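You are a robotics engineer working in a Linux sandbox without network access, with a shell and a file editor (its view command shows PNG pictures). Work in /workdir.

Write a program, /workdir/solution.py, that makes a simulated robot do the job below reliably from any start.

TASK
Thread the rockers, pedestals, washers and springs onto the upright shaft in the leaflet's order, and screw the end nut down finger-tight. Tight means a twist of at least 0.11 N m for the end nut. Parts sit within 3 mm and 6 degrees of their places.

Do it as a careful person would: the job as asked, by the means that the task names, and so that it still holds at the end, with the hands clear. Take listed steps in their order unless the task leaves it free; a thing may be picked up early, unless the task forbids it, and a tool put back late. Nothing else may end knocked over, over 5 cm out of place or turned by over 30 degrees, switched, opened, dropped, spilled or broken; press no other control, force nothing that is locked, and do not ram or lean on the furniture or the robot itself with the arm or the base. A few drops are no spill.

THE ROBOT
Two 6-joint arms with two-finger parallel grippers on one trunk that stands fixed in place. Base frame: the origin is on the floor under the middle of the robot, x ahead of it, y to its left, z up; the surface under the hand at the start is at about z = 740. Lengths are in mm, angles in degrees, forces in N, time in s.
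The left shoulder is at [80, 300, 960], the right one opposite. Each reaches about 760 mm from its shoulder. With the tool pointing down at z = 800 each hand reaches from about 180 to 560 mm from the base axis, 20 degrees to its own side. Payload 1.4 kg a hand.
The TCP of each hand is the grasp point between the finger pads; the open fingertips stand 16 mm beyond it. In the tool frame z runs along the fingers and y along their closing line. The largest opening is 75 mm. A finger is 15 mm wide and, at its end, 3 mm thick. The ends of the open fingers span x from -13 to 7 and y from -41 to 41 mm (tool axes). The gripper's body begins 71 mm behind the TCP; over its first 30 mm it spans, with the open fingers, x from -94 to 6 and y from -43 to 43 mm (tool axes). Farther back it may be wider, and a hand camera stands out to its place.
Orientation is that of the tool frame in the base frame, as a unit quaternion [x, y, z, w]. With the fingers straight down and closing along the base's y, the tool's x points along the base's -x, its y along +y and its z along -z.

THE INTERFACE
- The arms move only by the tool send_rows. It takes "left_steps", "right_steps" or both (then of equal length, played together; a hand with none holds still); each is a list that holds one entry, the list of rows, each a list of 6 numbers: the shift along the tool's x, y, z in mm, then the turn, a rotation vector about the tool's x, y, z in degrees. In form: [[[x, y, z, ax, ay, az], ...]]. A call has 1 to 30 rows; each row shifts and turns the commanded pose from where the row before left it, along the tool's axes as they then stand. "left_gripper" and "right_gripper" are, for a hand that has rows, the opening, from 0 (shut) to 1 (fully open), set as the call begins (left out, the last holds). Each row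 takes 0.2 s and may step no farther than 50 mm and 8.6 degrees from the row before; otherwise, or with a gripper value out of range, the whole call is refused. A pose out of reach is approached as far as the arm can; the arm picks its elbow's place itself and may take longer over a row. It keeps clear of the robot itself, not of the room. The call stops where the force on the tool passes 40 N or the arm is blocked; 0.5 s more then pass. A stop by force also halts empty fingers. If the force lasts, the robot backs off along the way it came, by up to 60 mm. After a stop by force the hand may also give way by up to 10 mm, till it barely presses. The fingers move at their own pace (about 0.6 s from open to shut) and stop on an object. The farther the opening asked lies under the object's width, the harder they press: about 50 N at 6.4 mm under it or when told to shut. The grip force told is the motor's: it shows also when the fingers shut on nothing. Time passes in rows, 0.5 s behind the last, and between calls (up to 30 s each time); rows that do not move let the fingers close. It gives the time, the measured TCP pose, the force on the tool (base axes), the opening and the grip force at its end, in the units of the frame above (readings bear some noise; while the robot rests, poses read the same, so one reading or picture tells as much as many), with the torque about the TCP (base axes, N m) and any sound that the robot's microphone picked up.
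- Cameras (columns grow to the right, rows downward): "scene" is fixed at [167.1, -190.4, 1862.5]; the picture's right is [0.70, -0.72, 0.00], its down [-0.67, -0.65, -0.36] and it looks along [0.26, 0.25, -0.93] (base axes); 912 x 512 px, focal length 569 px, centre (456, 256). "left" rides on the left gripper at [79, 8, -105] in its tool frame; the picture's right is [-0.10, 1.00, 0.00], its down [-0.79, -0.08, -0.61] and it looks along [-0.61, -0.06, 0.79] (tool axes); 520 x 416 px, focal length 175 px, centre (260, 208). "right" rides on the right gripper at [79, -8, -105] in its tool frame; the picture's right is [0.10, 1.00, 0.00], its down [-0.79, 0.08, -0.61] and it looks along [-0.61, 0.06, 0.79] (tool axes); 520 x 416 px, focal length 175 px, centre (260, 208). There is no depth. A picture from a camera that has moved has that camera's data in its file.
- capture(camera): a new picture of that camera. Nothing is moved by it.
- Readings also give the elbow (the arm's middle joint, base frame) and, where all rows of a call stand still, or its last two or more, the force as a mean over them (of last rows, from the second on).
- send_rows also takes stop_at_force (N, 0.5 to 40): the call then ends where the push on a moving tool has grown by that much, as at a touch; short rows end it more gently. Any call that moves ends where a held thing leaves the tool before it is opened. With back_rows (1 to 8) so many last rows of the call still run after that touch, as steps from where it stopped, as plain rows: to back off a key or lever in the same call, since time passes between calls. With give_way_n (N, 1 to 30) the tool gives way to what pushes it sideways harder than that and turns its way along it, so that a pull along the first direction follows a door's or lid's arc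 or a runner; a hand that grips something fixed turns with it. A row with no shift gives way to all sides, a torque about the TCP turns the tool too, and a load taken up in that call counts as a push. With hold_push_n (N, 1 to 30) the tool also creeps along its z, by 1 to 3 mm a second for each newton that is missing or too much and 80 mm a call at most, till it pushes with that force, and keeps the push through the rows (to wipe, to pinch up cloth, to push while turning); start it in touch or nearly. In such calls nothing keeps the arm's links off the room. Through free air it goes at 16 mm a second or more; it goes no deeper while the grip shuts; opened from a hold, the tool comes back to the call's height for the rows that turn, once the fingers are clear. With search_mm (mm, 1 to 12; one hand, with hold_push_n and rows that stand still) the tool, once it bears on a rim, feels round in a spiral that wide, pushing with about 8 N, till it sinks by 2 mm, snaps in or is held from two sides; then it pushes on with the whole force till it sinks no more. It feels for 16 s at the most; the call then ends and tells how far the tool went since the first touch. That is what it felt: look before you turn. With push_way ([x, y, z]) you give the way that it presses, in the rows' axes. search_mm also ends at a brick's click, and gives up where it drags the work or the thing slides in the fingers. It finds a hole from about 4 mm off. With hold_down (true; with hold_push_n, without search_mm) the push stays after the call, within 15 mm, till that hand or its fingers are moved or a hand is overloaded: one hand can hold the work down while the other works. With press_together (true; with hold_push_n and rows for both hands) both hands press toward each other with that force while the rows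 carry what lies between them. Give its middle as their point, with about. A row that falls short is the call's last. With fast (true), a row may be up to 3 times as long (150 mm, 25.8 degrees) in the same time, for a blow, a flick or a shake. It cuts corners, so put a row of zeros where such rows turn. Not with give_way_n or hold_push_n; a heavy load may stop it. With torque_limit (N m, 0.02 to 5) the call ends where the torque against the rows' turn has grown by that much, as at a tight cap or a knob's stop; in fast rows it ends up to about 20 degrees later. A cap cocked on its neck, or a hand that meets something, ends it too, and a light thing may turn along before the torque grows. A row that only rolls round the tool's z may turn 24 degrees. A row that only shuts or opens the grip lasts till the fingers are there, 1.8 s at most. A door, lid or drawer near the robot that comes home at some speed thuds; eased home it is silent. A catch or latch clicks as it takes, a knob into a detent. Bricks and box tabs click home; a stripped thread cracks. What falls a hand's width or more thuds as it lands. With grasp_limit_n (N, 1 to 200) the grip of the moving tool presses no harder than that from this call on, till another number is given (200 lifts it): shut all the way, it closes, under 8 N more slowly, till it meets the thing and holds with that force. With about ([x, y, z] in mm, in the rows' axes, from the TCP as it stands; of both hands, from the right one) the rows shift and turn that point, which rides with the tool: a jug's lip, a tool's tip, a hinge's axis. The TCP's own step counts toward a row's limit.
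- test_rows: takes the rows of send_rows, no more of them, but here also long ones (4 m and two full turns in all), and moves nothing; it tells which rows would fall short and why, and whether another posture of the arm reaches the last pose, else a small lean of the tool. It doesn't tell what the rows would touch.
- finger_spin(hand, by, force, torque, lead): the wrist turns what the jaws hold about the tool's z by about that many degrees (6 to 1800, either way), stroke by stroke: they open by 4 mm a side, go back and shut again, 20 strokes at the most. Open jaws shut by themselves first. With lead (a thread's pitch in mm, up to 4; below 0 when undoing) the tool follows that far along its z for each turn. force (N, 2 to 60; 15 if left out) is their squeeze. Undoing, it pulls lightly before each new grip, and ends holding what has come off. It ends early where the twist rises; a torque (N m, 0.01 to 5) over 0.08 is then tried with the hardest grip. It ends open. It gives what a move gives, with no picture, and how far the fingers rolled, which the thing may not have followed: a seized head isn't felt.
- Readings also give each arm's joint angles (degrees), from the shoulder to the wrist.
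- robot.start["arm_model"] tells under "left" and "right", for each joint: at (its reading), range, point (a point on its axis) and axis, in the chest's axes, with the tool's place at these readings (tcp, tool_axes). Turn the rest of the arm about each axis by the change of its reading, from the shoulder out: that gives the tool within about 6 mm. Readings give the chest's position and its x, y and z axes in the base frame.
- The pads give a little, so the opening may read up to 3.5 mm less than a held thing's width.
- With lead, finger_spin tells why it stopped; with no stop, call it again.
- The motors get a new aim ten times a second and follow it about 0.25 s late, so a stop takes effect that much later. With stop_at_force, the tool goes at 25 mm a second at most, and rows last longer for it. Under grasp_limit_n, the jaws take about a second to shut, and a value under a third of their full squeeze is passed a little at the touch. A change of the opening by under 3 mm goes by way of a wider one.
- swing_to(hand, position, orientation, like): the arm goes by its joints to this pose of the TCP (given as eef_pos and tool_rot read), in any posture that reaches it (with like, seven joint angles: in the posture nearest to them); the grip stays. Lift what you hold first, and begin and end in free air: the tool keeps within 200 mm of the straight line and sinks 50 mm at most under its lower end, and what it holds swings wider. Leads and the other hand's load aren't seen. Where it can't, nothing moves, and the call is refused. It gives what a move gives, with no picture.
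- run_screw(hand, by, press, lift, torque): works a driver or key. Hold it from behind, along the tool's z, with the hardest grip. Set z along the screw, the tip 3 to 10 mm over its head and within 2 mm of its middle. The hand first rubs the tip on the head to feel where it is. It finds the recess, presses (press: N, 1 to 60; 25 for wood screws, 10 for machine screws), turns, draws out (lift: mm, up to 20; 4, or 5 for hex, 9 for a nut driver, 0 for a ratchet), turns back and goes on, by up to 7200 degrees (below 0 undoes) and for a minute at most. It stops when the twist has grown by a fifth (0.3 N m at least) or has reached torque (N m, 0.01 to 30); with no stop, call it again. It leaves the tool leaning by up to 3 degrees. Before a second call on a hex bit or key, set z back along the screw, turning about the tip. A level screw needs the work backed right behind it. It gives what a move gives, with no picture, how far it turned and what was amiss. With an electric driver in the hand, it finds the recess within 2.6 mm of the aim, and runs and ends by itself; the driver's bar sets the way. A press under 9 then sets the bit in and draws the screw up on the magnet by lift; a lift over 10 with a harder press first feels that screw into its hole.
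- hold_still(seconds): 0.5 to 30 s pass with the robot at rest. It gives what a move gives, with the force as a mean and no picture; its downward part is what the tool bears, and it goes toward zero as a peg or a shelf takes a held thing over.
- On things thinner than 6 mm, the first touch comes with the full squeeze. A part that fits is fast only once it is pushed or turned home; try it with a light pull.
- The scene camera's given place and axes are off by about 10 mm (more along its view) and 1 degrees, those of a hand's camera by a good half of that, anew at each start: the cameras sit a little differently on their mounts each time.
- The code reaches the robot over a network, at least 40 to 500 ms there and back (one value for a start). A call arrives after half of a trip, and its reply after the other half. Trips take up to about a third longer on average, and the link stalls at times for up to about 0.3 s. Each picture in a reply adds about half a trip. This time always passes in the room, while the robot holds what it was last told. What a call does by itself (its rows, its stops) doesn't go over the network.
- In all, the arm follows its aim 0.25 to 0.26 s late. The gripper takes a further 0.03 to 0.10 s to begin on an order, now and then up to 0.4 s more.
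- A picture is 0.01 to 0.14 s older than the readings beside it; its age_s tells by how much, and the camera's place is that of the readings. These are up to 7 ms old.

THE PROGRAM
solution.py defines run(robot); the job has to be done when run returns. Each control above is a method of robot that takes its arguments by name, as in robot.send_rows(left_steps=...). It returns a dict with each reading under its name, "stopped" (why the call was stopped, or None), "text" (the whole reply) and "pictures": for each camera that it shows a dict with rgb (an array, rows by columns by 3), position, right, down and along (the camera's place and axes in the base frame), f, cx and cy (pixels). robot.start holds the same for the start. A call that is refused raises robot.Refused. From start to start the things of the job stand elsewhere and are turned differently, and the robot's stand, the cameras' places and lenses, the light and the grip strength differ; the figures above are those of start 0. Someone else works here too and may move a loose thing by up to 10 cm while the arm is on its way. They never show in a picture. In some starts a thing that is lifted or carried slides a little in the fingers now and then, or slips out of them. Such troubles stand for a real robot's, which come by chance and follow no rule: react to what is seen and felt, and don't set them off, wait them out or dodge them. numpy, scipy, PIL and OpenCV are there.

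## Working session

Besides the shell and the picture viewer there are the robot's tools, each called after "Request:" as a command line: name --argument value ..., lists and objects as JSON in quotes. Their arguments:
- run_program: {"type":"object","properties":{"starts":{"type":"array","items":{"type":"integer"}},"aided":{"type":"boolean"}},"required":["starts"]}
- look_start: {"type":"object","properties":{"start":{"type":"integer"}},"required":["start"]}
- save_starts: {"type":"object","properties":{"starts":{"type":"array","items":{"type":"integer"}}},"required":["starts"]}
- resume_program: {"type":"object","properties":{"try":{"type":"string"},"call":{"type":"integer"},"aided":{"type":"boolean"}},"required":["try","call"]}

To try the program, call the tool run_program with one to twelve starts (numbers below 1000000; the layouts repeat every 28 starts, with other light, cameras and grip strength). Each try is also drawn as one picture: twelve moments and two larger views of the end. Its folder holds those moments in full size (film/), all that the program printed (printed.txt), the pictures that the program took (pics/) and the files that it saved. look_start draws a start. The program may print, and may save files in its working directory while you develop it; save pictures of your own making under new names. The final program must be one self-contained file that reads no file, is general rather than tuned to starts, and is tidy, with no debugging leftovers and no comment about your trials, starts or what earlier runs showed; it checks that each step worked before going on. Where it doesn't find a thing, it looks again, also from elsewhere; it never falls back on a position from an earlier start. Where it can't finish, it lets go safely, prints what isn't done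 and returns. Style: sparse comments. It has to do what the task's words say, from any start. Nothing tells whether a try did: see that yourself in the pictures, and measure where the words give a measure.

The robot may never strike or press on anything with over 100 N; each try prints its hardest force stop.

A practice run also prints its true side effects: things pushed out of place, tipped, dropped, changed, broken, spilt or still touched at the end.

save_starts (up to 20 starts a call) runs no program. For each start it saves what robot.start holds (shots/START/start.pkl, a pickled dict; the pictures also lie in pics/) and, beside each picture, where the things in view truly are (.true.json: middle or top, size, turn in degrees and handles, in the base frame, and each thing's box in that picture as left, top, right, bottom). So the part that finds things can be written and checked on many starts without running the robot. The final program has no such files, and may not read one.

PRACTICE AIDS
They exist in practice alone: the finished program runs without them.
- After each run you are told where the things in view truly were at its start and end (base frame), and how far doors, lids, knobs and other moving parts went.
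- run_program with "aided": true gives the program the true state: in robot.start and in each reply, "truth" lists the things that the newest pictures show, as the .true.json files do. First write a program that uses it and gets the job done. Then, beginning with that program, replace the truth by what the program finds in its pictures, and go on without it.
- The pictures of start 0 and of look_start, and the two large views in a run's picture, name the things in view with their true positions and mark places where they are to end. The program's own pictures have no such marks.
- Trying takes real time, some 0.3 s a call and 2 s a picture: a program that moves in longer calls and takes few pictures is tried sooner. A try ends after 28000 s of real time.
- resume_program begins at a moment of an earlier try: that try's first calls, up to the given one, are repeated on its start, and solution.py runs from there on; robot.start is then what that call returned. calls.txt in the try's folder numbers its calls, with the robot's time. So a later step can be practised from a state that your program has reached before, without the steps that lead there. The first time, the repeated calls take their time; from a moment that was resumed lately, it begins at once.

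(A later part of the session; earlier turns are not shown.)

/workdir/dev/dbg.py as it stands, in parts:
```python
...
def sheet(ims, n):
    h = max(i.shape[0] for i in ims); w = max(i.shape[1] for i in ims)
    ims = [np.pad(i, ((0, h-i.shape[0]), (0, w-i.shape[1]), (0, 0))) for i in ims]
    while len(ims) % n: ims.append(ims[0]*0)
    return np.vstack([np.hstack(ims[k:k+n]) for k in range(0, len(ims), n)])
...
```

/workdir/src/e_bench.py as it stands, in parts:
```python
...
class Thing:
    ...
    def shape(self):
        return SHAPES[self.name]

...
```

```bash
cd /workdir && sed -n 1780,2280p solution.py
```

```text
    def fetch(self, kind, attempt):
        parts = [thing for thing in self.bench.things if thing.kind == kind]
        if parts:
            self.handle(parts, attempt)
        elif not self.survey.seek(Thing(shape_name(kind), UPRIGHT, self.bench.on_axis(TABLE), kind=kind)):
            raise Trouble(f"no {kind} is to be seen")


# ---------------------------------------------------------------- screwing

class Spanner:
    """Turns the nut with the fingers from the side, one flat at a stroke."""
    GRASP, TILT, ADVANCE, TIGHT = Grasp((0, 0), 0, 19, 7.0), 56, 0.22, 0.11

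    def __init__(self, planner, arm, nut, shift):
        self.bench, self.arm, self.nut, self.shift = planner.bench, arm, nut, shift
        middles = arm.side * np.arange(-70.0, 11, 5)
        ratings = [planner.at_shaft(arm, self.GRASP, middles + turn, TIP - 6, self.TILT) for turn in (-32, 32)]
        self.start = middles[np.min(ratings, 0).argmax()] + 30
        self.heading, self.twist = self.first_flats, 0.0

    @property
    def first_flats(self):
        """The heading that lays the pads on two flats with the most of a stroke ahead."""
        return self.start + 12 - (self.start + 12 - yaw_of(self.nut.R)) % 60

    @property
    def height(self):
        """How far the nut still has to go."""
        return self.nut.t[2] - SHOULDER

    def rise(self, by):
        self.nut.t[2] = np.clip(self.nut.t[2] + by, SHOULDER, TIP - 3)

    def pose(self, down=0.0, ahead=0.0):
        return self.GRASP.pose(self.nut.t + self.shift - down * UP, self.heading + ahead, self.TILT)

    def swing(self, heading, down=0.0):
        turn = heading - self.heading
        self.arm.go(*(self.pose(down, ahead) for ahead in np.linspace(0, turn, int(abs(turn) / 8) + 2)[1:]))
        self.heading = heading

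    def measure(self, gain):
        view, R, t = self.arm.look(), yawed(self.heading), self.nut.t + self.shift
        tries = [view.track(self.nut.shape, R, t + up * UP, [0.7, 0.7, 0.6, 0.5, 0.5, 3]) for up in (-2.7, 0, 2.7)]
        seen = max(tries, key=lambda seen: seen.support)
        if seen.support > 0.4:
            self.rise(gain * (seen.t[2] - self.nut.t[2]))

    def take(self, force):
        """Shuts the fingers on two flats: neither on the flange below them nor on the bare tip."""
        for _ in range(5):
            self.arm.settle(*self.pose(), (2, 2, 1.2))
            width = self.arm.grip(0, force)
            if 16.5 < width < 22.3:
                return True
            self.arm.grip(36)
            self.rise(2.0 if width > 19 else -2.5)
            self.arm.go(self.pose())
        return False

    def stroke(self, step):
        """Turns on by a flat at most; true if the nut stays behind and forces the jaws apart."""
        arm, end = self.arm, self.start - 60
        widths, stuck = [arm.width], False
        while self.heading > end + 1 and not stuck:
            self.swing(max(self.heading - step, end), 4.0 * (self.height > 7))
            widths.append(arm.width)
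            self.twist = max(self.twist, arm.twist)
            stuck = max(min(widths) + 0.8, 19.9) < arm.width < 22.6
        self.nut.R = yawed(heading_of(arm.pose[1]) + 10 if stuck else self.heading)
        arm.grip(36)
        self.rise(-self.ADVANCE)
        return stuck

    def run(self):
        """Runs the nut down lightly and tightens it; false if there is no nut to grip."""
        arm, firmly, friction = self.arm, 0, 0.0
        self.bench.travel(arm, *backed(*self.pose(), 50, 26), 36)
        arm.go(backed(*self.pose(), 0, 26))
        arm.lower(*self.pose())
        for count in range(90):
            if count % 5 == 4:
                self.measure(0.35)
            if not self.take(SNUG if firmly else LIGHT):
                return False
            stuck = self.stroke(6 if firmly else 15 if self.height < 3.5 or count > 30 else 30)
            if stuck and firmly:
                self.measure(0.5)
                if self.height < 4 and self.twist - friction > 1.5 * self.TIGHT:
                    print(f"The nut is down and holds against {self.twist - friction:.2f} N m.")
                    return True
            firmly = 3 if stuck else max(firmly - 1, 0)
            self.swing(self.first_flats)
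            # With open jaws the twist that is read is the joints' own friction.
            self.twist, friction = 0.0, abs(arm.twist)
        raise Trouble("the nut doesn't run down")


# ---------------------------------------------------------------- the job

PAST_SHOULDER = SHOULDER - 5.5


class Job(Handler):
    """Threads the parts onto the shaft and screws the nut down."""

    def __init__(self, robot):
        super().__init__(robot)
        self.failures = (Trouble, robot.Refused)
        self.shift = np.zeros(3)

    def on_shaft(self, z, yaw, aside=0.0):
        """The tool's pose with the held part on the shaft's line, as far as the hand has seen or felt that line."""
        return holding(self.load, yawed(yaw), self.bench.on_axis(z) + self.shift + aside)

    def ways(self, yaw):
        """Ahead of the hand and to its left."""
        return yawed(yaw + self.plan.grasp.heading).T[:2]

    @property
    def off_line(self):
        return (self.carried - self.bench.fixture.t - self.shift) * [1, 1, 0]

    @property
    def threaded(self):
        return self.load.name != "nut" and norm(self.off_line) < 8 and self.carried[2] < PAST_SHOULDER

    def aim(self, yaw):
        """Corrects the part's place in the fingers, and the shaft's line sideways, by a picture."""
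        bench, view, across = self.bench, self.arm.look(), self.ways(yaw)[1]
        self.survey.learn(view, self.load)
        self.check_load(view)
        fixture, screens = bench.fixture, bench.screens(view, bench.fixture, self.load)
        seen = view.track(fixture.shape, fixture.R, fixture.t, [3, 3, 2, 0.3, 0.3, 0.5], screens)
        if seen.support > 0.4:
            tip = seen.t + (TIP - TABLE) * seen.R[:, 2]
            self.shift = self.shift + across * ((tip - fixture.t - self.shift) @ across)

    def touch(self, z, yaw, aside):
        """Pushes the held part sideways; returns how far from the shaft's line it gets."""
        self.arm.go(self.on_shaft(z, yaw, aside), step=7)
        self.check_grip()
        return self.off_line @ unit(aside)

    def feel(self, z, yaw, reach):
        """Touches the shaft with the bore from four sides and aims at the middle; returns the play."""
        plays, before = [], self.shift
        for way in self.ways(yaw):
            for _ in range(2):
                one, other = (self.touch(z, yaw, side * reach * way) for side in (1, -1))
                if one + other < 1.15 * reach:
                    self.shift = self.shift + way * np.clip((one - other) / 2, -6, 6)
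                if abs(one - other) < 9:
                    break
            else:
                self.shift = before
                return FREE
            plays.append(one + other)
        return max(plays)

    def centre(self, z, yaw, within=0.8, tries=3):
        self.arm.go(self.on_shaft(z, yaw), step=8)
        self.arm.settle(*self.on_shaft(z, yaw), (within, within, FREE), tries)
        self.check_grip()
        if norm(self.off_line) > 5 or norm(self.shift) > 10:
            raise Trouble(f"the {self.load.kind} doesn't keep to the shaft's line")

    def press(self, z, yaw, passed):
        """Pushes the part down past a height. While it is blocked, it is drawn across the aim under that push."""
        lead = -0.7 * self.ways(yaw)[0]
        for deeper in range(6):
            self.arm.go(self.on_shaft(z - 1.5 * deeper, yaw, lead), step=2 if deeper else 5)
            self.check_grip()
            if self.carried[2] < passed:
                return True
            lead = lead - 4 * unit(self.off_line)
        return False

    def come_over(self, yaw):
        """Carries the part to just over the tip."""
        self.shift = np.zeros(3)
        over = self.on_shaft(OVER_TIP + 2, yaw)
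        self.bench.travel(self.arm, *backed(*over, 55, 0), load=self.load)
        self.check_grip()
        self.arm.go(over, step=20)
        self.aim(yaw)

    def pass_shoulder(self, yaw):
        """Lowers the bore around the thin tip, centres it by touch and takes it past the shoulder."""
        arm, z = self.arm, SHOULDER + 6
        passed = max(PAST_SHOULDER, self.bench.top + 3)
        self.centre(TIP + 14, yaw, 1.2, 2)
        for attempt in range(3):
            arm.go(self.on_shaft(z, yaw), step=6)
            if self.feel(z, yaw, 13) < 15:
                self.centre(z, yaw)
                if self.press(SHOULDER - 14, yaw, passed + attempt * (passed > PAST_SHOULDER)):
                    return
                arm.go(self.on_shaft(z + 8, yaw), step=8)
        raise Trouble(f"the {self.load.kind} doesn't go onto the shaft")

    def engage(self, yaw):
        """Takes the whole bore onto the shaft. Where it binds, a light grip and a shake let it straighten."""
        z = max(SHOULDER - self.load.shape.height - 16, self.planner.turning_height)
        for _ in range(3):
            self.arm.go(self.on_shaft(z, yaw), step=8)
            if self.carried[2] < z + 11:
                return
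            self.arm.grip(0, LIGHT)
            self.feel(self.carried[2] - 8, yaw, 8)
        raise Trouble(f"the {self.load.kind} binds on the shaft")

    def pivot(self, yaw, tilt):
        """Leans the hand back about the pads, with the part on the shaft, to clear the shaft or to reach farther."""
        arm, load, z, tips = self.arm, self.load, self.planner.pivot_height, self.plan.grasp.tips
        p, R = self.on_shaft(z, yaw)
        arm.go((p, R), step=10)
        arm.grip(0, LIGHT)
        pads = R.T @ (self.bench.on_axis(z + (max(tips, 0) + min(load.shape.height, tips + 16)) / 2) + self.shift - p)
        swing, path = about(np.array([0.0, 1.0, 0.0]), (tilt - tilt_of(R)) / 5), []
        for _ in range(5):
            load.R, load.t = swing @ load.R, pads + swing @ (load.t - pads)
            path.append(self.on_shaft(z, yaw))
        arm.go(*path)
        arm.settle(*path[-1], (FREE, FREE, FREE), 2)
        self.plan = replace(self.plan, tilt=tilt)

    def slide_down(self, first, last, tilt):
        """Brings the part down the shaft onto the stack, and turns it to its place on the way."""
        arm, top, low = self.arm, self.bench.top, self.planner.turning_height
        end = top + (5 if self.load.name == "washer" else 0.5)
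        if self.load.name != "washer":
            self.engage(first)
        if tilt > self.plan.tilt:
            self.pivot(first, tilt)
        if top < SHOULDER - 10:
            way = [self.on_shaft(z, first) for z in np.arange(self.carried[2] - 10, low, -12)]
            arm.go(*way, *(self.on_shaft(low, yaw) for yaw in np.linspace(first, last, int(abs(last - first) / 5) + 2)))
            arm.trim(*self.on_shaft(low, last), (0, 0, 1))
            arm.go(self.on_shaft(end, last), step=5)
            arm.settle(*self.on_shaft(end, last), (FREE, FREE, 3), 2)
        self.check_grip()
        if self.carried[2] > end + 9:
            raise Trouble(f"the {self.load.kind} stops short of the stack")

    def set_nut(self, yaw):
        """Finds the tip by touching it with the nut's flange, and lowers the nut over it."""
        arm, ways = self.arm, self.ways(yaw)
        beside = self.on_shaft(TIP - 11, yaw, -32 * ways[0])
        arm.go(self.on_shaft(TIP + 18, yaw, -32 * ways[0]), beside, step=12)
        arm.settle(*beside, (1, 1, 2))
        for _ in range(3):
            nearer = 18.4 - self.touch(TIP - 11, yaw, -10 * ways[0])
            if SHOULDER + 1.5 < self.carried[2] < TIP - 3.5:
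                break
            arm.trim(*beside, (0, 0, 0.8))
            arm.go(beside)
        arm.go(beside, self.on_shaft(TIP + 18, yaw, -32 * ways[0]), step=12)
        line = self.shift + nearer * (abs(nearer) < 5.5) * ways[0]
        for hop in ([0, 0], [-1.5, 0], [1.5, 0], [0, 1.5], [0, -1.5], [-3, 0], [3, 0]):
            self.shift = line
            arm.go(self.on_shaft(TIP + 18, yaw), step=12)
            self.aim(yaw)
            self.shift = self.shift + hop @ ways
            self.centre(TIP + 7, yaw, 0.6)
            self.press(TIP - 14, yaw, TIP - 4.5)
            if self.feel(TIP - 14, yaw, 7) < 4.5 and self.carried[2] < TIP - 4:
                return self.centre(TIP - 12, yaw)
        raise Trouble("the nut doesn't go onto the tip")

    @property
    def held(self):
        p, R = self.arm.pose
        return replace(self.load, R=R @ self.load.R, t=p + R @ self.load.t)

    def sight(self, part, turns=(0, -7, 7, -14, 14)):
        """Looks at a part on the shaft, and measures it against the shaft and the parts below it."""
        view, below, foot = self.arm.look(), self.bench.assembly(part), self.bench.fixture.t
        base = view.track(below, UPRIGHT, foot + self.shift, [2.5] * 3 + [0.3] * 3, [(part.shape, part.R, part.t)])
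        # A rocker's ends stand out in front of the fingers.
        view.blind[:] = False
        screens = [(below, base.R, base.t), (make_hand(self.arm.width), *view.tool[::-1])]
        t = base.t + (part.t[2] - TABLE) * base.R[:, 2]
        tries = [view.track(part.shape, yawed(turn) @ part.R, t, [0.4, 0.4, 1.5, 0.8, 0.8, spin_of(part, 2.5)], screens)
                 for turn in (turns if part.shape.period else (0,))]
        seen = max(tries, key=lambda seen: seen.support + view.bears_out(part.shape, seen.R, seen.t, screens)
                   - 0.008 * abs(yaw_of(seen.R @ part.R.T)))
        return seen

    def skew(self, part):
        return wrap(yaw_of(part.R) - self.planner.target_yaw)

    def align(self):
        """Turns the held part on the stack until a picture shows it pointing as in the leaflet."""
        arm, load = self.arm, self.load
        for _ in range(3):
            seen = self.sight(self.held)
            if seen.support > 0.4:
                R = arm.pose[1]
                load.R = R.T @ yawed(self.skew(seen) - self.skew(self.held)) @ R @ load.R
            if abs(self.skew(self.held)) < 1.8:
                return
            self.shift = self.shift + self.off_line
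            end = self.on_shaft(self.bench.top + 0.5, self.planner.target_yaw)
            arm.go(end, step=5)
            arm.settle(*end, (1, 1, FREE), 2)
            self.check_grip()

    def release(self):
        """Leaves the held part on the shaft."""
        part = self.held
        part.R, part.t = yawed(yaw_of(part.R)), self.bench.on_axis(part.t[2] if part.name == "nut" else self.bench.top)
        self.bench.stack.append(part)
        self.load = None
        self.arm.let_go(self.plan.grasp.opening + 8)
        p, R = self.arm.pose
        self.arm.go((p + 12 * UP, R), self.arm.eased(p + 26 * UP, R), step=20)

    def withdraw(self, up=0.0):
        """Backs the hand away, if it is at the shaft."""
        p, R = self.arm.pose
        if norm((p - self.bench.fixture.t)[:2]) < 60:
            way = [self.arm.eased(*backed(p, R, back, up + rise)) for back, rise in ((25, 6), (55, 14), (65, 45))]
            with suppress(Trouble):
                self.arm.go(backed(p, R, 0, up + 0.5), *way, step=20)

    def thread(self):
        """Takes the held part over the tip and leaves it on the stack."""
        plan = self.plan
        first, last, tilt = self.planner.course(plan.arm, self.load.name, plan.grasp, plan.tilt)[1]
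        self.come_over(first)
        if self.load.name == "nut":
            self.set_nut(first)
        else:
            self.pass_shoulder(first)
            self.slide_down(first, last, tilt)
        if self.load.name == "rocker":
            self.align()
        self.release()

    def grasp_on(self, part):
        """The pose for taking a part of the stack as it was held."""
        grasp = self.plan.grasp
        return grasp.pose(part.t + self.shift, yaw_of(part.R), grasp.clearing_tilt(part.t[2], self.plan.tilt))

    def examine(self, part):
        """The sightings of the top part in two pictures, or in one if that shows it in its place."""
        arm, (p, R) = self.arm, self.grasp_on(part)
        if norm(arm.pose[0] - p) > 50:
            self.withdraw()
            self.bench.travel(arm, *arm.eased(*backed(p, R, 55, 40)), self.plan.grasp.opening + 8)
            arm.go(arm.eased(*backed(p, R, 0, 26)))
        sightings = []
        for back in (0, 25):
            if back:
                arm.go(arm.eased(*backed(p, R, back, 40)))
            seen = self.sight(part, np.arange(-35, 36, 7))
            if seen.support > 0.45:
                sightings.append(seen)
                if not self.askew(seen):
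                    break
        return sightings

    def askew(self, part):
        return part.shape.period and abs(self.skew(part)) > (3.6 if part.name == "rocker" else 4.5)

    def retake(self, part):
        arm, (p, R) = self.arm, self.grasp_on(part)
        arm.go((p + 26 * UP, R), step=12)
        arm.lower(p, R)
        arm.settle(p, R, (1.3, 1.3, 1.5))
        arm.grip(0, SNUG if part.name == "rocker" else FIRM)
        p[2] = arm.pose[0][2]
        self.load = replace(self.bench.stack.pop(), R=R.T @ part.R, t=R.T @ (part.t + self.shift - p))
        self.check_grip()

    def square(self):
        """Checks the top part, and takes it again if it doesn't point as in the leaflet."""
        stack = self.bench.stack
        for retakes_left in (3, 2, 1, 0):
            part, sightings = stack[-1], self.examine(stack[-1])
            agreed = len(sightings) == 2 and abs(self.skew(sightings[0]) - self.skew(sightings[1])) < 4
            if not (agreed and self.askew(sightings[1]) and retakes_left):
                break
            part.R = yawed(yaw_of(sightings[1].R))
            self.retake(part)
            self.align()
            self.release()
        self.withdraw()
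        if not sightings and self.survey.seek(replace(part, t=self.bench.on_axis(TABLE))):
            raise Trouble(f"the {stack.pop().kind} has fallen beside the shaft")
        if not sightings or self.askew(sightings[-1]):
            print(f"Not confirmed: that the {part.kind}, part {len(stack)}, sits in its place.")

    def check_below(self):
        """The fingertips reach below a washer, and may have turned the rocker under it."""
        stack = self.bench.stack
        turned = stack[-2].name == "rocker" and self.askew(self.sight(stack[-2]))
        self.withdraw()
        plan = self.planner.by_its_end(stack[-2]) if turned else None
        if plan is not None:
            washer, self.plan, self.shift = stack.pop(), plan, np.zeros(3)
            with self.guard():
                self.square()
            stack.append(washer)

    def screw(self):
        self.withdraw()
        found = Spanner(self.planner, self.arm, self.bench.stack[-1], self.shift).run()
        self.arm.grip(45, 200)
        self.withdraw(26)
        if not found:
            self.survey.seek(self.bench.stack.pop())
            raise Trouble("the nut is not on the tip")

    def recover(self, regrip):
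        """Gets the hand clear after trouble, and finds a part that has left it."""
        bench, arm, load = self.bench, self.arm, self.load
        p, R = arm.pose
        near = norm((p - bench.fixture.t)[:2]) < 45
        if load is None:
            if near or p[2] < TABLE + 60:
                arm.let_go(max(arm.width, self.plan.grasp.opening))
                self.withdraw(26) if near else arm.go((p + HOVER * UP, R))
        elif self.threaded:
            self.release()
        elif self.empty:
            self.load = None
            arm.grip(self.plan.grasp.opening)
            self.withdraw(26) if near else arm.go((p + max(TABLE + HOVER - p[2], 1) * UP, R))
            if not self.survey.seek(replace(load, t=np.r_[p[:2], TABLE])) and near and load.name != "nut":
                bench.stack.append(replace(load, R=yawed(yaw_of(R @ load.R)), t=bench.on_axis(bench.top)))
        else:
            arm.go((p + max((OVER_TIP + 4 if near else TABLE + HOVER) - self.carried[2], 1) * UP, R), step=8)
            if regrip:
                self.put_back()

    @contextmanager
    def guard(self, attempt=0):
        """Lets a step fail, and makes ready for the next attempt."""
        try:
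            yield
        except self.failures as trouble:
            print(f"Retrying, as {str(trouble)[:120]}")
            if self.plan is not None:
                with suppress(*self.failures):
                    self.recover(attempt % 3 == 2)

    def gather(self):
        """Brings nearer, while the shaft is still bare, what the stack would put out of reach."""
        for attempt in range(10):
            parts = self.planner.stranded()
            with self.guard(attempt):
                if self.load is not None:
                    self.put_back()
                elif parts:
                    self.handle(parts, attempt, threading=False)
                else:
                    return

    def fit(self, kind):
        """Gets one more part onto the stack."""
        count, self.planner.tried = len(self.bench.stack), []
        for attempt in range(16):
            with self.guard(attempt):
                if len(self.bench.stack) == count and self.load is None:
                    self.fetch(kind, attempt)
                if self.load is not None:
                    self.thread()
                if len(self.bench.stack) > count:
                    return {"nut": self.screw, "washer": self.check_below}.get(kind, self.square)()
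        raise Trouble(f"the {kind} is not in its place")

    def retire(self):
        """Puts down what is still held, and takes both hands away."""
        if self.load is not None:
            with suppress(*self.failures):
                self.put_back()
        for arm in self.bench.arms:
            with suppress(*self.failures):
                self.bench.park(arm)

    def run(self):
        done = 0
        try:
            self.survey.run()
            self.gather()
            for kind in ORDER:
                self.fit(kind)
                done += 1
            print("All parts are on the shaft.")
        except self.failures as trouble:
            print(f"Stopped: {trouble}. Not done: {', '.join(ORDER[done:])}.")
        self.retire()


def run(robot):
    Job(robot).run()
```

Request:
run_program --starts '[1000,1002,1004,1007]'

```text
start 1000: the program ran to its end; ended at 1404 s after 891 calls; force stops 0; side effects: none; picture: runs/030_start1000/film.png
truly, at the start (base frame, mm): inlet rocker middle [644.0, -35.0, 749.0], turned 87.0 degrees; plain pedestal middle [414.0, -181.0, 751.0], turned -52.0 degrees; exhaust rocker middle [464.0, 400.0, 749.0], turned 108.0 degrees; thrust washer middle [495.0, -354.0, 757.0], turned -90.0 degrees; spacer spring middle [592.0, -84.0, 752.0], turned -154.0 degrees; thrust washer middle [495.0, -302.0, 757.0], turned -90.0 degrees; inlet rocker middle [588.0, 150.0, 749.0], turned -20.0 degrees; oil-feed pedestal middle [345.0, 14.0, 751.0], turned -138.0 degrees; exhaust rocker middle [465.0, 209.0, 749.0], turned -97.0 degrees; thrust washer middle [495.0, -250.0, 757.0], turned -90.0 degrees; spacer spring middle [367.0, 121.0, 752.0], turned -111.0 degrees; thrust washer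 middle [495.0, -198.0, 757.0], turned -90.0 degrees; inlet rocker middle [464.0, 297.0, 749.0], turned -177.0 degrees; plain pedestal middle [402.0, -362.0, 751.0], turned -9.0 degrees; exhaust rocker middle [351.0, 286.0, 749.0], turned -58.0 degrees; thrust washer middle [495.0, -146.0, 757.0], turned -90.0 degrees
truly, at the end (base frame, mm): inlet rocker middle [522.0, 1.0, 958.0], turned -91.0 degrees; plain pedestal middle [513.0, 5.0, 805.0], turned -89.0 degrees; exhaust rocker middle [522.0, 0.0, 998.0], turned -90.0 degrees; spacer spring middle [521.0, 5.0, 935.0], turned -169.0 degrees; inlet rocker middle [522.0, 0.0, 785.0], turned -90.0 degrees; oil-feed pedestal middle [522.0, 5.0, 892.0], turned -89.0 degrees; exhaust rocker middle [522.0, 0.0, 912.0], turned -89.0 degrees; thrust washer middle [520.0, 5.0, 1009.0], turned -95.0 degrees; thrust washer middle [520.0, 5.0, 922.0], turned -86.0 degrees; inlet rocker middle [522.0, 0.0, 872.0], turned -91.0 degrees; plain pedestal middle [513.0, 5.0, 978.0], turned -89.0 degrees; exhaust rocker middle [522.0, 0.0, 825.0], turned -91.0 degrees; thrust washer middle [520.0, 5.0, 948.0], turned -80.0 degrees; end nut middle [520.0, 5.0, 1019.0], turned -55.0 degrees; idler pulley middle [213.0, -760.0, 820.0], turned -90.0 degrees; press bed pin middle [327.0, -760.0, 689.0], turned -90.0 degrees
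truly, parts that move: bronze bush slides from 0 (shut) to 24 (open) mm: 0 at the start, 0 to 0 on the way, 0 at the end
The nut is down and holds against 0.38 N m.
All parts are on the shaft.

start 1002: the program ran to its end; ended at 1522 s after 992 calls; force stops 0; side effects: none; picture: runs/030_start1002/film.png
truly, at the start (base frame, mm): inlet rocker middle [607.0, 149.0, 749.0], turned -104.0 degrees; plain pedestal middle [649.0, -313.0, 751.0], turned -93.0 degrees; exhaust rocker middle [390.0, 445.0, 749.0], turned 147.0 degrees; thrust washer middle [445.0, -304.0, 757.0], turned -90.0 degrees; spacer spring middle [710.0, -156.0, 752.0], turned -109.0 degrees; thrust washer middle [445.0, -252.0, 757.0], turned -90.0 degrees; inlet rocker middle [358.0, 330.0, 749.0], turned -173.0 degrees; oil-feed pedestal middle [672.0, -42.0, 751.0], turned -143.0 degrees; exhaust rocker middle [491.0, 315.0, 749.0], turned -176.0 degrees; thrust washer middle [445.0, -200.0, 757.0], turned -90.0 degrees; thrust washer middle [445.0, -148.0, 757.0], turned -90.0 degrees; inlet rocker middle [349.0, -105.0, 749.0], turned 82.0 degrees; plain pedestal middle [313.0, 93.0, 751.0], turned -142.0 degrees; exhaust rocker middle [411.0, 212.0, 749.0], turned -72.0 degrees; thrust washer middle [445.0, -96.0, 757.0], turned -90.0 degrees; end nut middle [504.0, -118.0, 747.0], turned 130.0 degrees
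truly, at the end (base frame, mm): inlet rocker middle [472.0, 50.0, 785.0], turned -90.0 degrees; plain pedestal middle [463.0, 55.0, 805.0], turned -89.0 degrees; exhaust rocker middle [472.0, 50.0, 998.0], turned -90.0 degrees; spacer spring middle [471.0, 56.0, 935.0], turned -14.0 degrees; inlet rocker middle [472.0, 51.0, 958.0], turned -90.0 degrees; oil-feed pedestal middle [473.0, 55.0, 892.0], turned -90.0 degrees; exhaust rocker middle [468.0, 50.0, 912.0], turned -92.0 degrees; thrust washer middle [470.0, 55.0, 922.0], turned -86.0 degrees; thrust washer middle [470.0, 55.0, 948.0], turned -70.0 degrees; inlet rocker middle [472.0, 50.0, 872.0], turned -91.0 degrees; plain pedestal middle [463.0, 55.0, 978.0], turned -89.0 degrees; exhaust rocker middle [472.0, 50.0, 825.0], turned -91.0 degrees; thrust washer middle [470.0, 55.0, 1009.0], turned -67.0 degrees; end nut middle [470.0, 55.0, 1019.0], turned 174.0 degrees; bronze bush middle [163.0, -710.0, 848.0], slid to 0.0 (shut 0.0, open 24.0); idler pulley middle [163.0, -710.0, 820.0], turned -90.0 degrees
truly, parts that move: bronze bush slides from 0 (shut) to 24 (open) mm: 0 at the start, 0 to 0 on the way, 0 at the end
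Retrying, as the inlet rocker has left the fingers
Retrying, as the left arm stopped: stopped in row 3 (left hand): the held thing left the tool; the commanded pose is now the measured
Retrying, as the inlet rocker is not where it was
The nut is down and holds against 0.58 N m.
All parts are on the shaft.

start 1004: the program ran to its end; ended at 1551 s after 967 calls; force stops 1, the hardest at 40 N; side effects: none; picture: runs/030_start1004/film.png
truly, at the start (base frame, mm): inlet rocker middle [608.0, -1.0, 749.0], turned -112.0 degrees; plain pedestal middle [376.0, -376.0, 751.0], turned -76.0 degrees; exhaust rocker middle [488.0, 94.0, 749.0], turned 89.0 degrees; thrust washer middle [495.0, -454.0, 757.0], turned -90.0 degrees; spacer spring middle [722.0, -220.0, 752.0], turned 99.0 degrees; thrust washer middle [495.0, -402.0, 757.0], turned -90.0 degrees; inlet rocker middle [386.0, 199.0, 749.0], turned -58.0 degrees; oil-feed pedestal middle [643.0, -448.0, 751.0], turned -149.0 degrees; exhaust rocker middle [442.0, -6.0, 749.0], turned -15.0 degrees; thrust washer middle [495.0, -350.0, 757.0], turned -90.0 degrees; spacer spring middle [349.0, -131.0, 752.0], turned 143.0 degrees; thrust washer middle [495.0, -298.0, 757.0], turned -90.0 degrees; inlet rocker middle [378.0, 91.0, 749.0], turned 37.0 degrees; plain pedestal middle [621.0, -208.0, 751.0], turned 50.0 degrees; exhaust rocker middle [513.0, 197.0, 749.0], turned 66.0 degrees; thrust washer middle [495.0, -246.0, 757.0], turned -90.0 degrees
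truly, at the end (base frame, mm): plain pedestal middle [513.0, -95.0, 805.0], turned -90.0 degrees; exhaust rocker middle [522.0, -100.0, 912.0], turned -90.0 degrees; thrust washer middle [520.0, -95.0, 922.0], turned -60.0 degrees; spacer spring middle [519.0, -95.0, 935.0], turned 145.0 degrees; thrust washer middle [520.0, -95.0, 835.0], turned -90.0 degrees; inlet rocker middle [522.0, -100.0, 785.0], turned -90.0 degrees; oil-feed pedestal middle [523.0, -95.0, 892.0], turned -91.0 degrees; exhaust rocker middle [522.0, -100.0, 825.0], turned -91.0 degrees; thrust washer middle [520.0, -95.0, 861.0], turned -120.0 degrees; spacer spring middle [520.0, -95.0, 848.0], turned -120.0 degrees; inlet rocker middle [522.0, -100.0, 872.0], turned -91.0 degrees; exhaust rocker middle [522.0, -100.0, 998.0], turned -90.0 degrees; flange nut middle [405.0, 741.0, 746.0], turned -90.0 degrees; dust plug middle [485.0, 755.0, 750.0], turned -90.0 degrees; flange nut middle [405.0, 787.0, 746.0], turned -90.0 degrees
Retrying, as the plain pedestal is not where it was
Retrying, as the left arm stopped: stopped in row 3 (left hand): the force on the tool passed its limit at 40 N (the readings are fro
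The nut is down and holds against 0.45 N m.
All parts are on the shaft.

start 1007: the program ran to its end; ended at 1569 s after 994 calls; force stops 0; side effects: none; picture: runs/030_start1007/film.png
truly, at the start (base frame, mm): inlet rocker middle [574.0, 149.0, 749.0], turned -6.0 degrees; plain pedestal middle [678.0, -34.0, 751.0], turned 95.0 degrees; exhaust rocker middle [438.0, 156.0, 749.0], turned -11.0 degrees; thrust washer middle [545.0, -354.0, 757.0], turned -90.0 degrees; spacer spring middle [725.0, -396.0, 752.0], turned 111.0 degrees; thrust washer middle [545.0, -302.0, 757.0], turned -90.0 degrees; inlet rocker middle [444.0, 50.0, 749.0], turned -115.0 degrees; oil-feed pedestal middle [694.0, -156.0, 751.0], turned 122.0 degrees; exhaust rocker middle [349.0, 23.0, 749.0], turned 122.0 degrees; thrust washer middle [545.0, -250.0, 757.0], turned -90.0 degrees; spacer spring middle [442.0, -33.0, 752.0], turned -147.0 degrees; thrust washer middle [545.0, -198.0, 757.0], turned -90.0 degrees; inlet rocker middle [510.0, 320.0, 749.0], turned 16.0 degrees; plain pedestal middle [468.0, -114.0, 751.0], turned -57.0 degrees; exhaust rocker middle [433.0, 412.0, 749.0], turned -127.0 degrees; thrust washer middle [545.0, -146.0, 757.0], turned -90.0 degrees
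truly, at the end (base frame, mm): inlet rocker middle [572.0, 0.0, 872.0], turned -91.0 degrees; plain pedestal middle [562.0, 5.0, 978.0], turned -91.0 degrees; exhaust rocker middle [572.0, 0.0, 825.0], turned -90.0 degrees; thrust washer middle [570.0, 5.0, 948.0], turned 17.0 degrees; spacer spring middle [570.0, 6.0, 935.0], turned 139.0 degrees; thrust washer middle [570.0, 5.0, 922.0], turned 19.0 degrees; inlet rocker middle [572.0, 1.0, 958.0], turned -89.0 degrees; oil-feed pedestal middle [572.0, 5.0, 892.0], turned -92.0 degrees; exhaust rocker middle [572.0, 0.0, 998.0], turned -90.0 degrees; inlet rocker middle [572.0, 0.0, 785.0], turned -91.0 degrees; plain pedestal middle [563.0, 5.0, 805.0], turned -89.0 degrees; exhaust rocker middle [572.0, 0.0, 912.0], turned -91.0 degrees; thrust washer middle [570.0, 5.0, 1009.0], turned -10.0 degrees; end nut middle [570.0, 5.0, 1019.0], turned -151.0 degrees; bronze bush middle [263.0, -760.0, 848.0], slid to 0.0 (shut 0.0, open 24.0); idler pulley middle [263.0, -760.0, 820.0], turned -90.0 degrees
truly, parts that move: bronze bush slides from 0 (shut) to 24 (open) mm: 0 at the start, 0 to 0 on the way, 0 at the end
Retrying, as the right arm stopped: stopped in row 1 (right hand): the held thing left the tool; the commanded pose is now the measur
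The nut is down and holds against 0.57 N m.
All parts are on the shaft.
```

```bash
cd /workdir && ls runs/030_start1002 | head -20; ls runs/030_start1002/film; ls runs/030_start1002/pics | wc -l; cat runs/030_start1002/printed.txt; head -5 runs/030_start1002/calls.txt; grep -n -i "left the tool\|stopped" runs/030_start100*/calls.txt | head -20
```

```text
calls.txt
film
film.png
pics
printed.txt
solution.py
00_0s.png
01_59s.png
02_100s.png
03_171s.png
04_238s.png
05_366s.png
06_507s.png
07_739s.png
08_866s.png
09_1068s.png
10_1249s.png
11_1522s.png
262
Retrying, as the inlet rocker has left the fingers
Retrying, as the left arm stopped: stopped in row 3 (left hand): the held thing left the tool; the commanded pose is now the measured
Retrying, as the inlet rocker is not where it was
The nut is down and holds against 0.58 N m.
All parts are on the shaft.
1 6.0 s send_rows
2 6.1 s capture
3 10.1 s send_rows
4 10.2 s capture
5 14.1 s send_rows
```

View /workdir/runs/030_start1002/film.png

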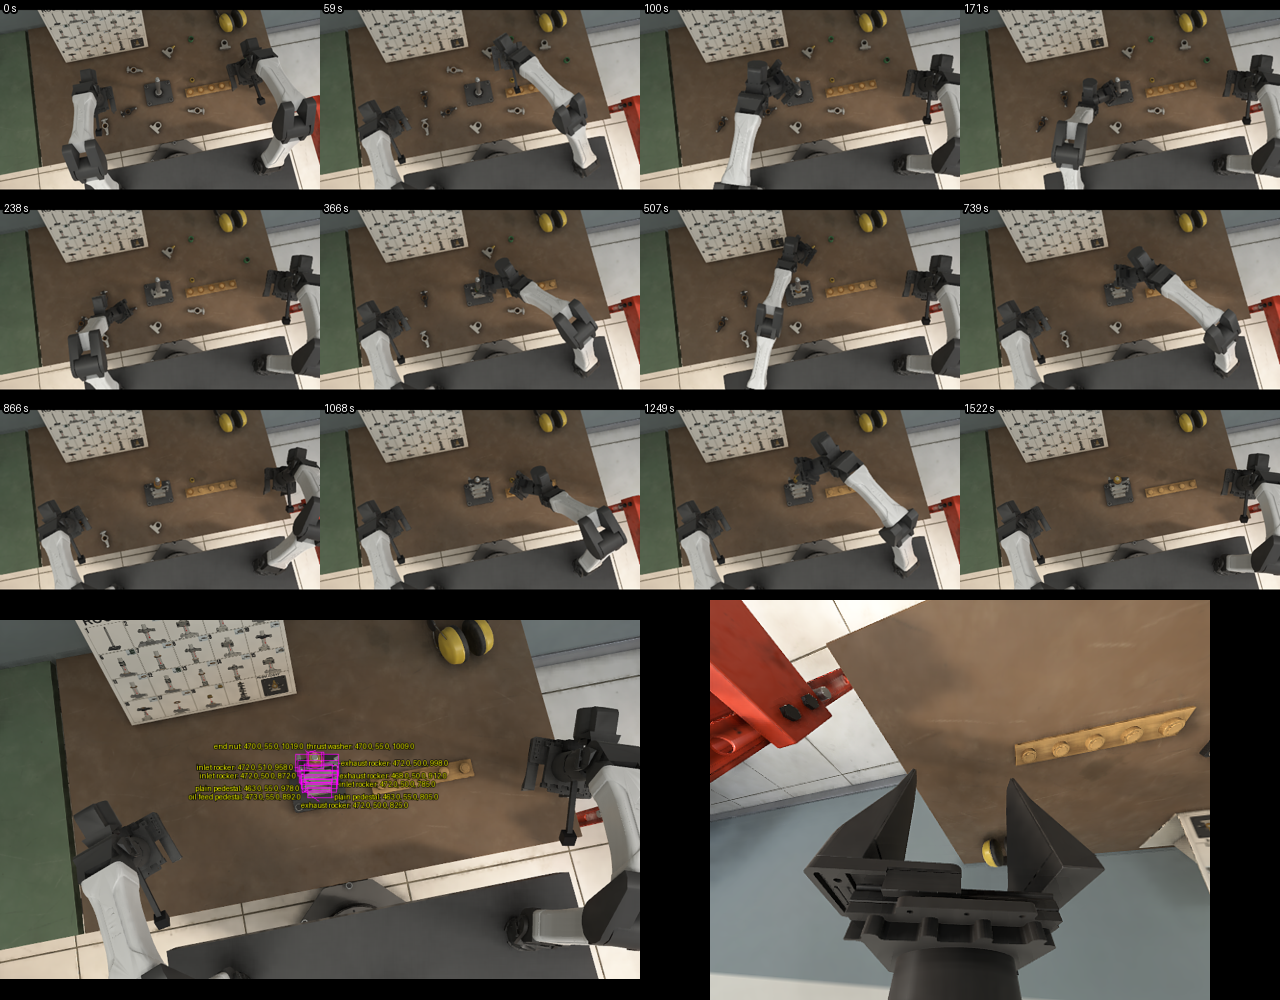

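```bash
cd /workdir && ls runs/030_start1002/pics | grep png | tr '\n' ' '; echo; cat dev/pic.py; cat runs/030_start1002/pics/$(ls runs/030_start1002/pics | grep json | head -1); echo; awk '$2>540 && $2<700' runs/030_start1002/calls.txt | awk '{printf "%s:%s:%s ", $1,$2,substr($4,1,4)}'
```

```text
000_left.png 000_right.png 000_scene.png 003_left.png 005_left.png 008_left.png 010_left.png 013_right.png 015_right.png 018_right.png 020_right.png 023_left.png 026_left.png 030_right.png 033_right.png 036_right.png 039_right.png 042_right.png 046_left.png 049_left.png 051_left.png 053_left.png 056_left.png 060_right.png 063_right.png 065_right.png 067_right.png 070_right.png 074_left.png 083_left.png 1007_right.png 103_left.png 1051_right.png 106_left.png 110_left.png 116_left.png 121_right.png 129_right.png 150_right.png 155_left.png 163_left.png 183_left.png 187_left.png 192_right.png 200_right.png 220_right.png 223_right.png 231_right.png 258_right.png 261_right.png 269_right.png 293_right.png 301_right.png 304_right.png 306_right.png 312_right.png 321_left.png 328_left.png 348_left.png 350_left.png 354_left.png 357_left.png 366_left.png 384_left.png 387_left.png 399_left.png 401_left.png 403_left.png 405_left.png 408_right.png 416_right.png 432_right.png 436_right.png 438_right.png 441_right.png 450_right.png 469_right.png 473_right.png 482_right.png 506_right.png 509_right.png 516_right.png 537_left.png 539_left.png 541_left.png 543_left.png 545_left.png 549_right.png 552_left.png 554_left.png 556_left.png 558_left.png 560_left.png 562_left.png 566_right.png 569_left.png 572_right.png 574_right.png 576_right.png 578_right.png 581_right.png 583_right.png 586_left.png 592_left.png 599_left.png 606_left.png 623_left.png 627_left.png 630_left.png 636_left.png 643_left.png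 651_left.png 673_left.png 676_left.png 683_left.png 690_left.png 697_left.png 712_left.png 716_left.png 721_right.png 729_right.png 748_right.png 751_right.png 758_right.png 766_right.png 813_right.png 841_right.png 869_right.png 898_right.png 924_right.png 965_right.png 
# python3 dev/pic.py zoom x0,y0,x1,y1 RUN:call[,call] ...
exec(open('/workdir/dev/lib.py').read())
ims = []; k = float(sys.argv[1]); bx = eval(sys.argv[2])
for spec in sys.argv[3:]:
    run, idx = spec.split(':'); D = traced(run)
    for i in ([i for i, v in D['views'].items() if idx in v['where']] if not idx[0].isdigit() else map(int, idx.split(','))):
        v = tview(D, i); T = [t for t in D['tracks'] if t['call'] == i]
        ims.append(label(overlay(v, [(SHAPES[t['name']], t['R'], t['t']) for t in T] if not os.environ.get('RAW') else [], k, bx, blind=not os.environ.get('RAW')), '%s %d %s' % (run[-3:], i, ' '.join('%.2f' % t['support'] for t in T))))
sheet(ims)
{"position": [318.2, 309.8, 986.9], "right": [0.0975, 0.9952, -0.0037], "down": [0.7883, -0.075, 0.6107], "along": [0.6076, -0.0624, -0.7919], "f": 175.3, "cx": 260.0, "cy": 208.0, "age_s": 0.04}
342:542.0:send 343:550.0:send 344:550.1:capt 345:552.1:send 346:553.5:send 347:555.0:send 348:556.4:send 349:557.6:send 350:558.8:send 351:559.6:send 352:560.8:hold 353:561.6:swin 354:564.6:send 355:564.7:capt 356:568.4:send 357:568.5:capt 358:571.1:send 359:571.2:capt 360:576.3:send 361:576.4:capt 362:580.4:send 363:586.2:send 364:586.3:capt 365:588.4:send 366:589.8:send 367:591.4:send 368:592.8:send 369:599.3:send 370:600.5:send 371:600.6:capt 372:602.1:send 373:602.9:send 374:604.3:send 375:605.3:send 376:606.7:send 377:608.0:send 378:609.4:send 379:610.4:send 380:611.8:send 381:613.0:send 382:613.8:send 383:615.1:send 384:617.3:send 385:619.3:send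 386:620.3:send 387:620.4:capt 388:621.5:send 389:622.5:send 390:623.5:send 391:623.6:capt 392:625.0:send 393:625.0:capt 394:627.4:send 395:630.3:send 396:630.4:capt 397:632.4:send 398:633.9:send 399:634.7:send 400:636.2:send 401:637.6:send 402:640.8:send 403:642.0:send 404:642.1:capt 405:643.6:send 406:644.5:send 407:645.9:send 408:646.9:send 409:648.3:send 410:649.5:send 411:650.9:send 412:651.9:send 413:652.8:send 414:654.2:send 415:655.2:send 416:656.0:send 417:657.6:send 418:659.2:send 419:660.5:send 420:661.3:send 421:662.3:send 422:663.4:send 423:663.5:capt 424:665.8:send 425:669.4:send 426:669.5:capt 427:671.5:send 428:673.0:send 429:673.9:send 430:674.8:send 431:675.8:send 432:677.2:send 433:680.8:send 434:682.0:send 435:682.1:capt 436:683.9:send 437:684.7:send 438:685.5:send 439:686.9:send 440:687.9:send 441:689.4:send 442:690.6:send 443:692.0:send 444:693.0:send 445:693.8:send 446:695.2:send 447:696.7:send 448:697.5:send 449:698.8:send 
```

```bash
cd /workdir && cat > dev/sheet.py <<'E'
# python3 dev/sheet.py RUNDIR zoom x0,y0,x1,y1 n1,n2,...
import sys, glob, cv2, numpy as np
d, k, bx = sys.argv[1], float(sys.argv[2]), eval(sys.argv[3])
ims=[]
for n in sys.argv[4].split(','):
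    f = glob.glob(f'/workdir/runs/{d}/pics/{int(n):03d}_*.png')[0]
    im = cv2.imread(f)[bx[1]:bx[3], bx[0]:bx[2]]
    im = cv2.resize(im, None, fx=k, fy=k, interpolation=cv2.INTER_CUBIC)
    g = float(sys.argv[5]) if len(sys.argv) > 5 else 1
    im = (255*(im/255.)**g).astype(np.uint8)
    cv2.putText(im, f.split('/')[-1][:-4], (4,16), 0, 0.55, (0,255,255), 1)
    ims.append(im)
w = max(1, 1600//ims[0].shape[1])
while len(ims) % w and len(ims) > w: ims.append(np.zeros_like(ims[0]))
cv2.imwrite('/workdir/dev/sheet.png', np.vstack([np.hstack(ims[i:i+w]) for i in range(0,len(ims),w)]))
E
python3 dev/sheet.py 030_start1002 1 0,0,520,416 516,537,539,541,543,545,586,592,599
```

```text
(no output)
```

View /workdir/dev/sheet.png

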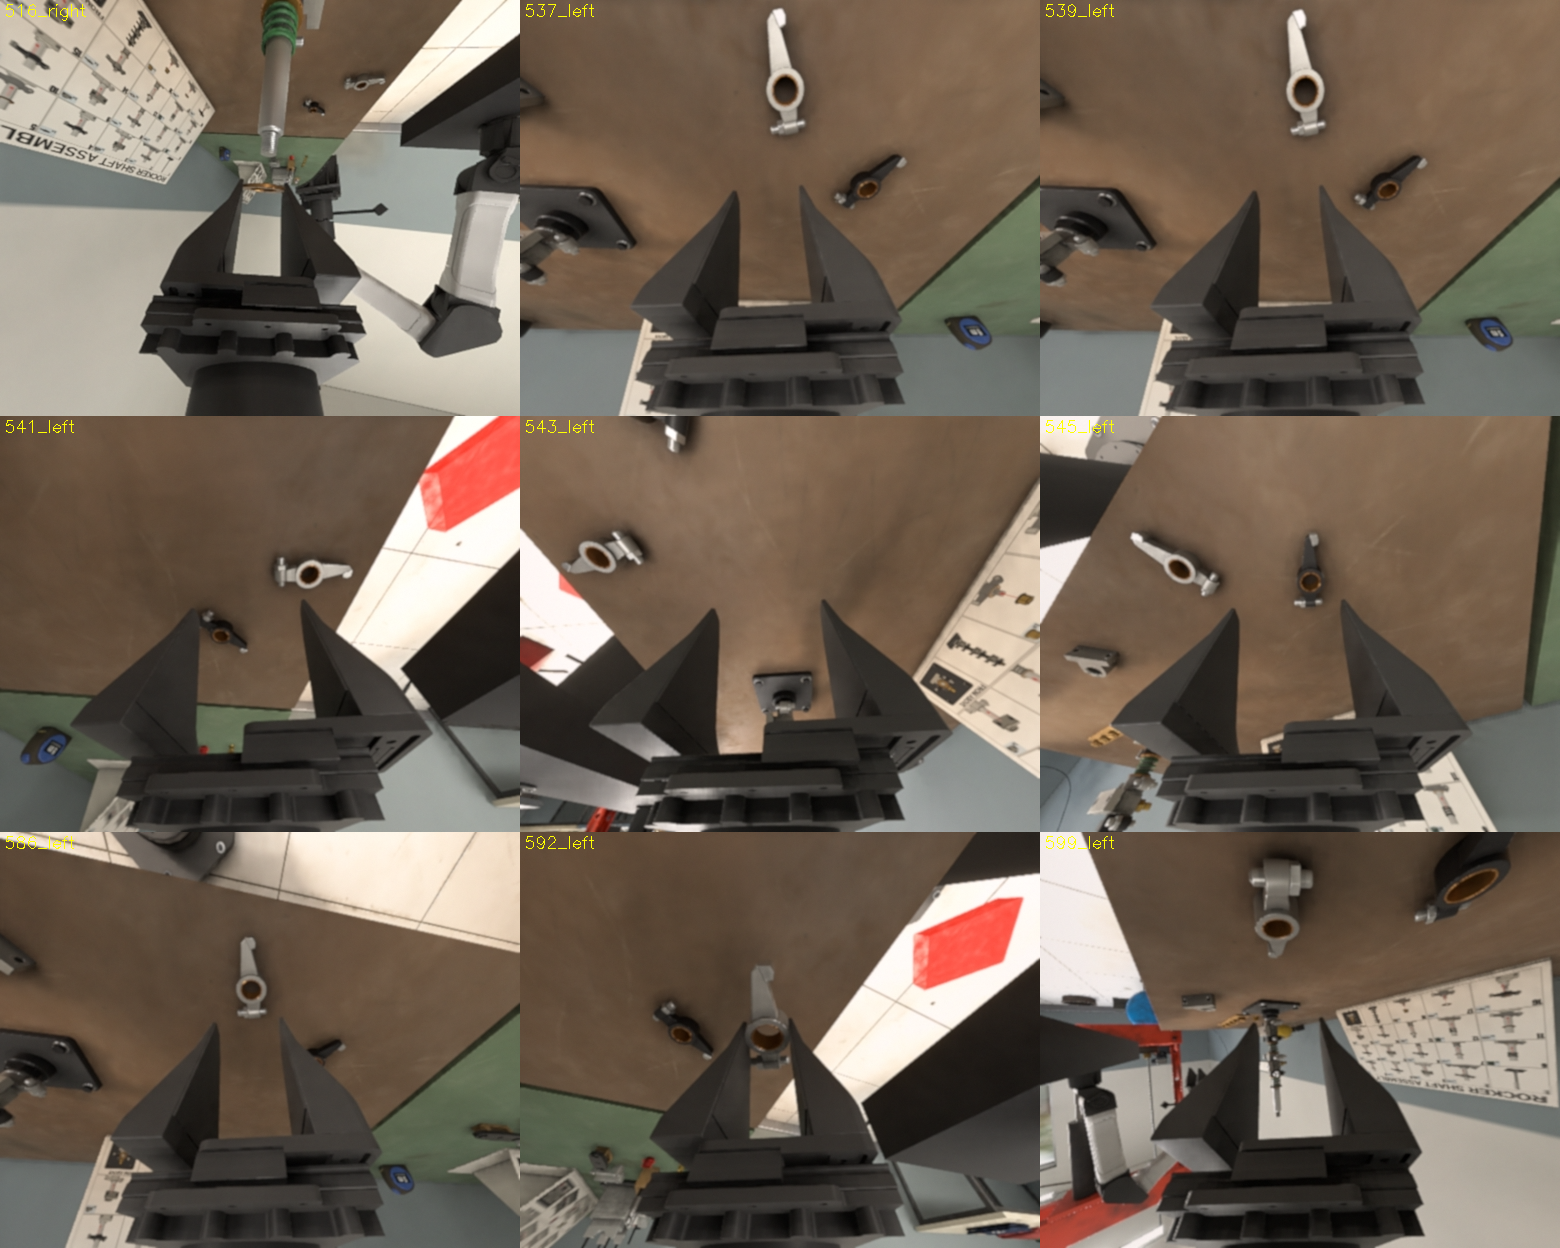

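```bash
cd /workdir && python3 dev/sheet.py 030_start1002 1 0,0,520,300 354,357,366,384,387,399,401,403,405,408,416,432,436,438,441 0.75
```

```text
(no output)
```

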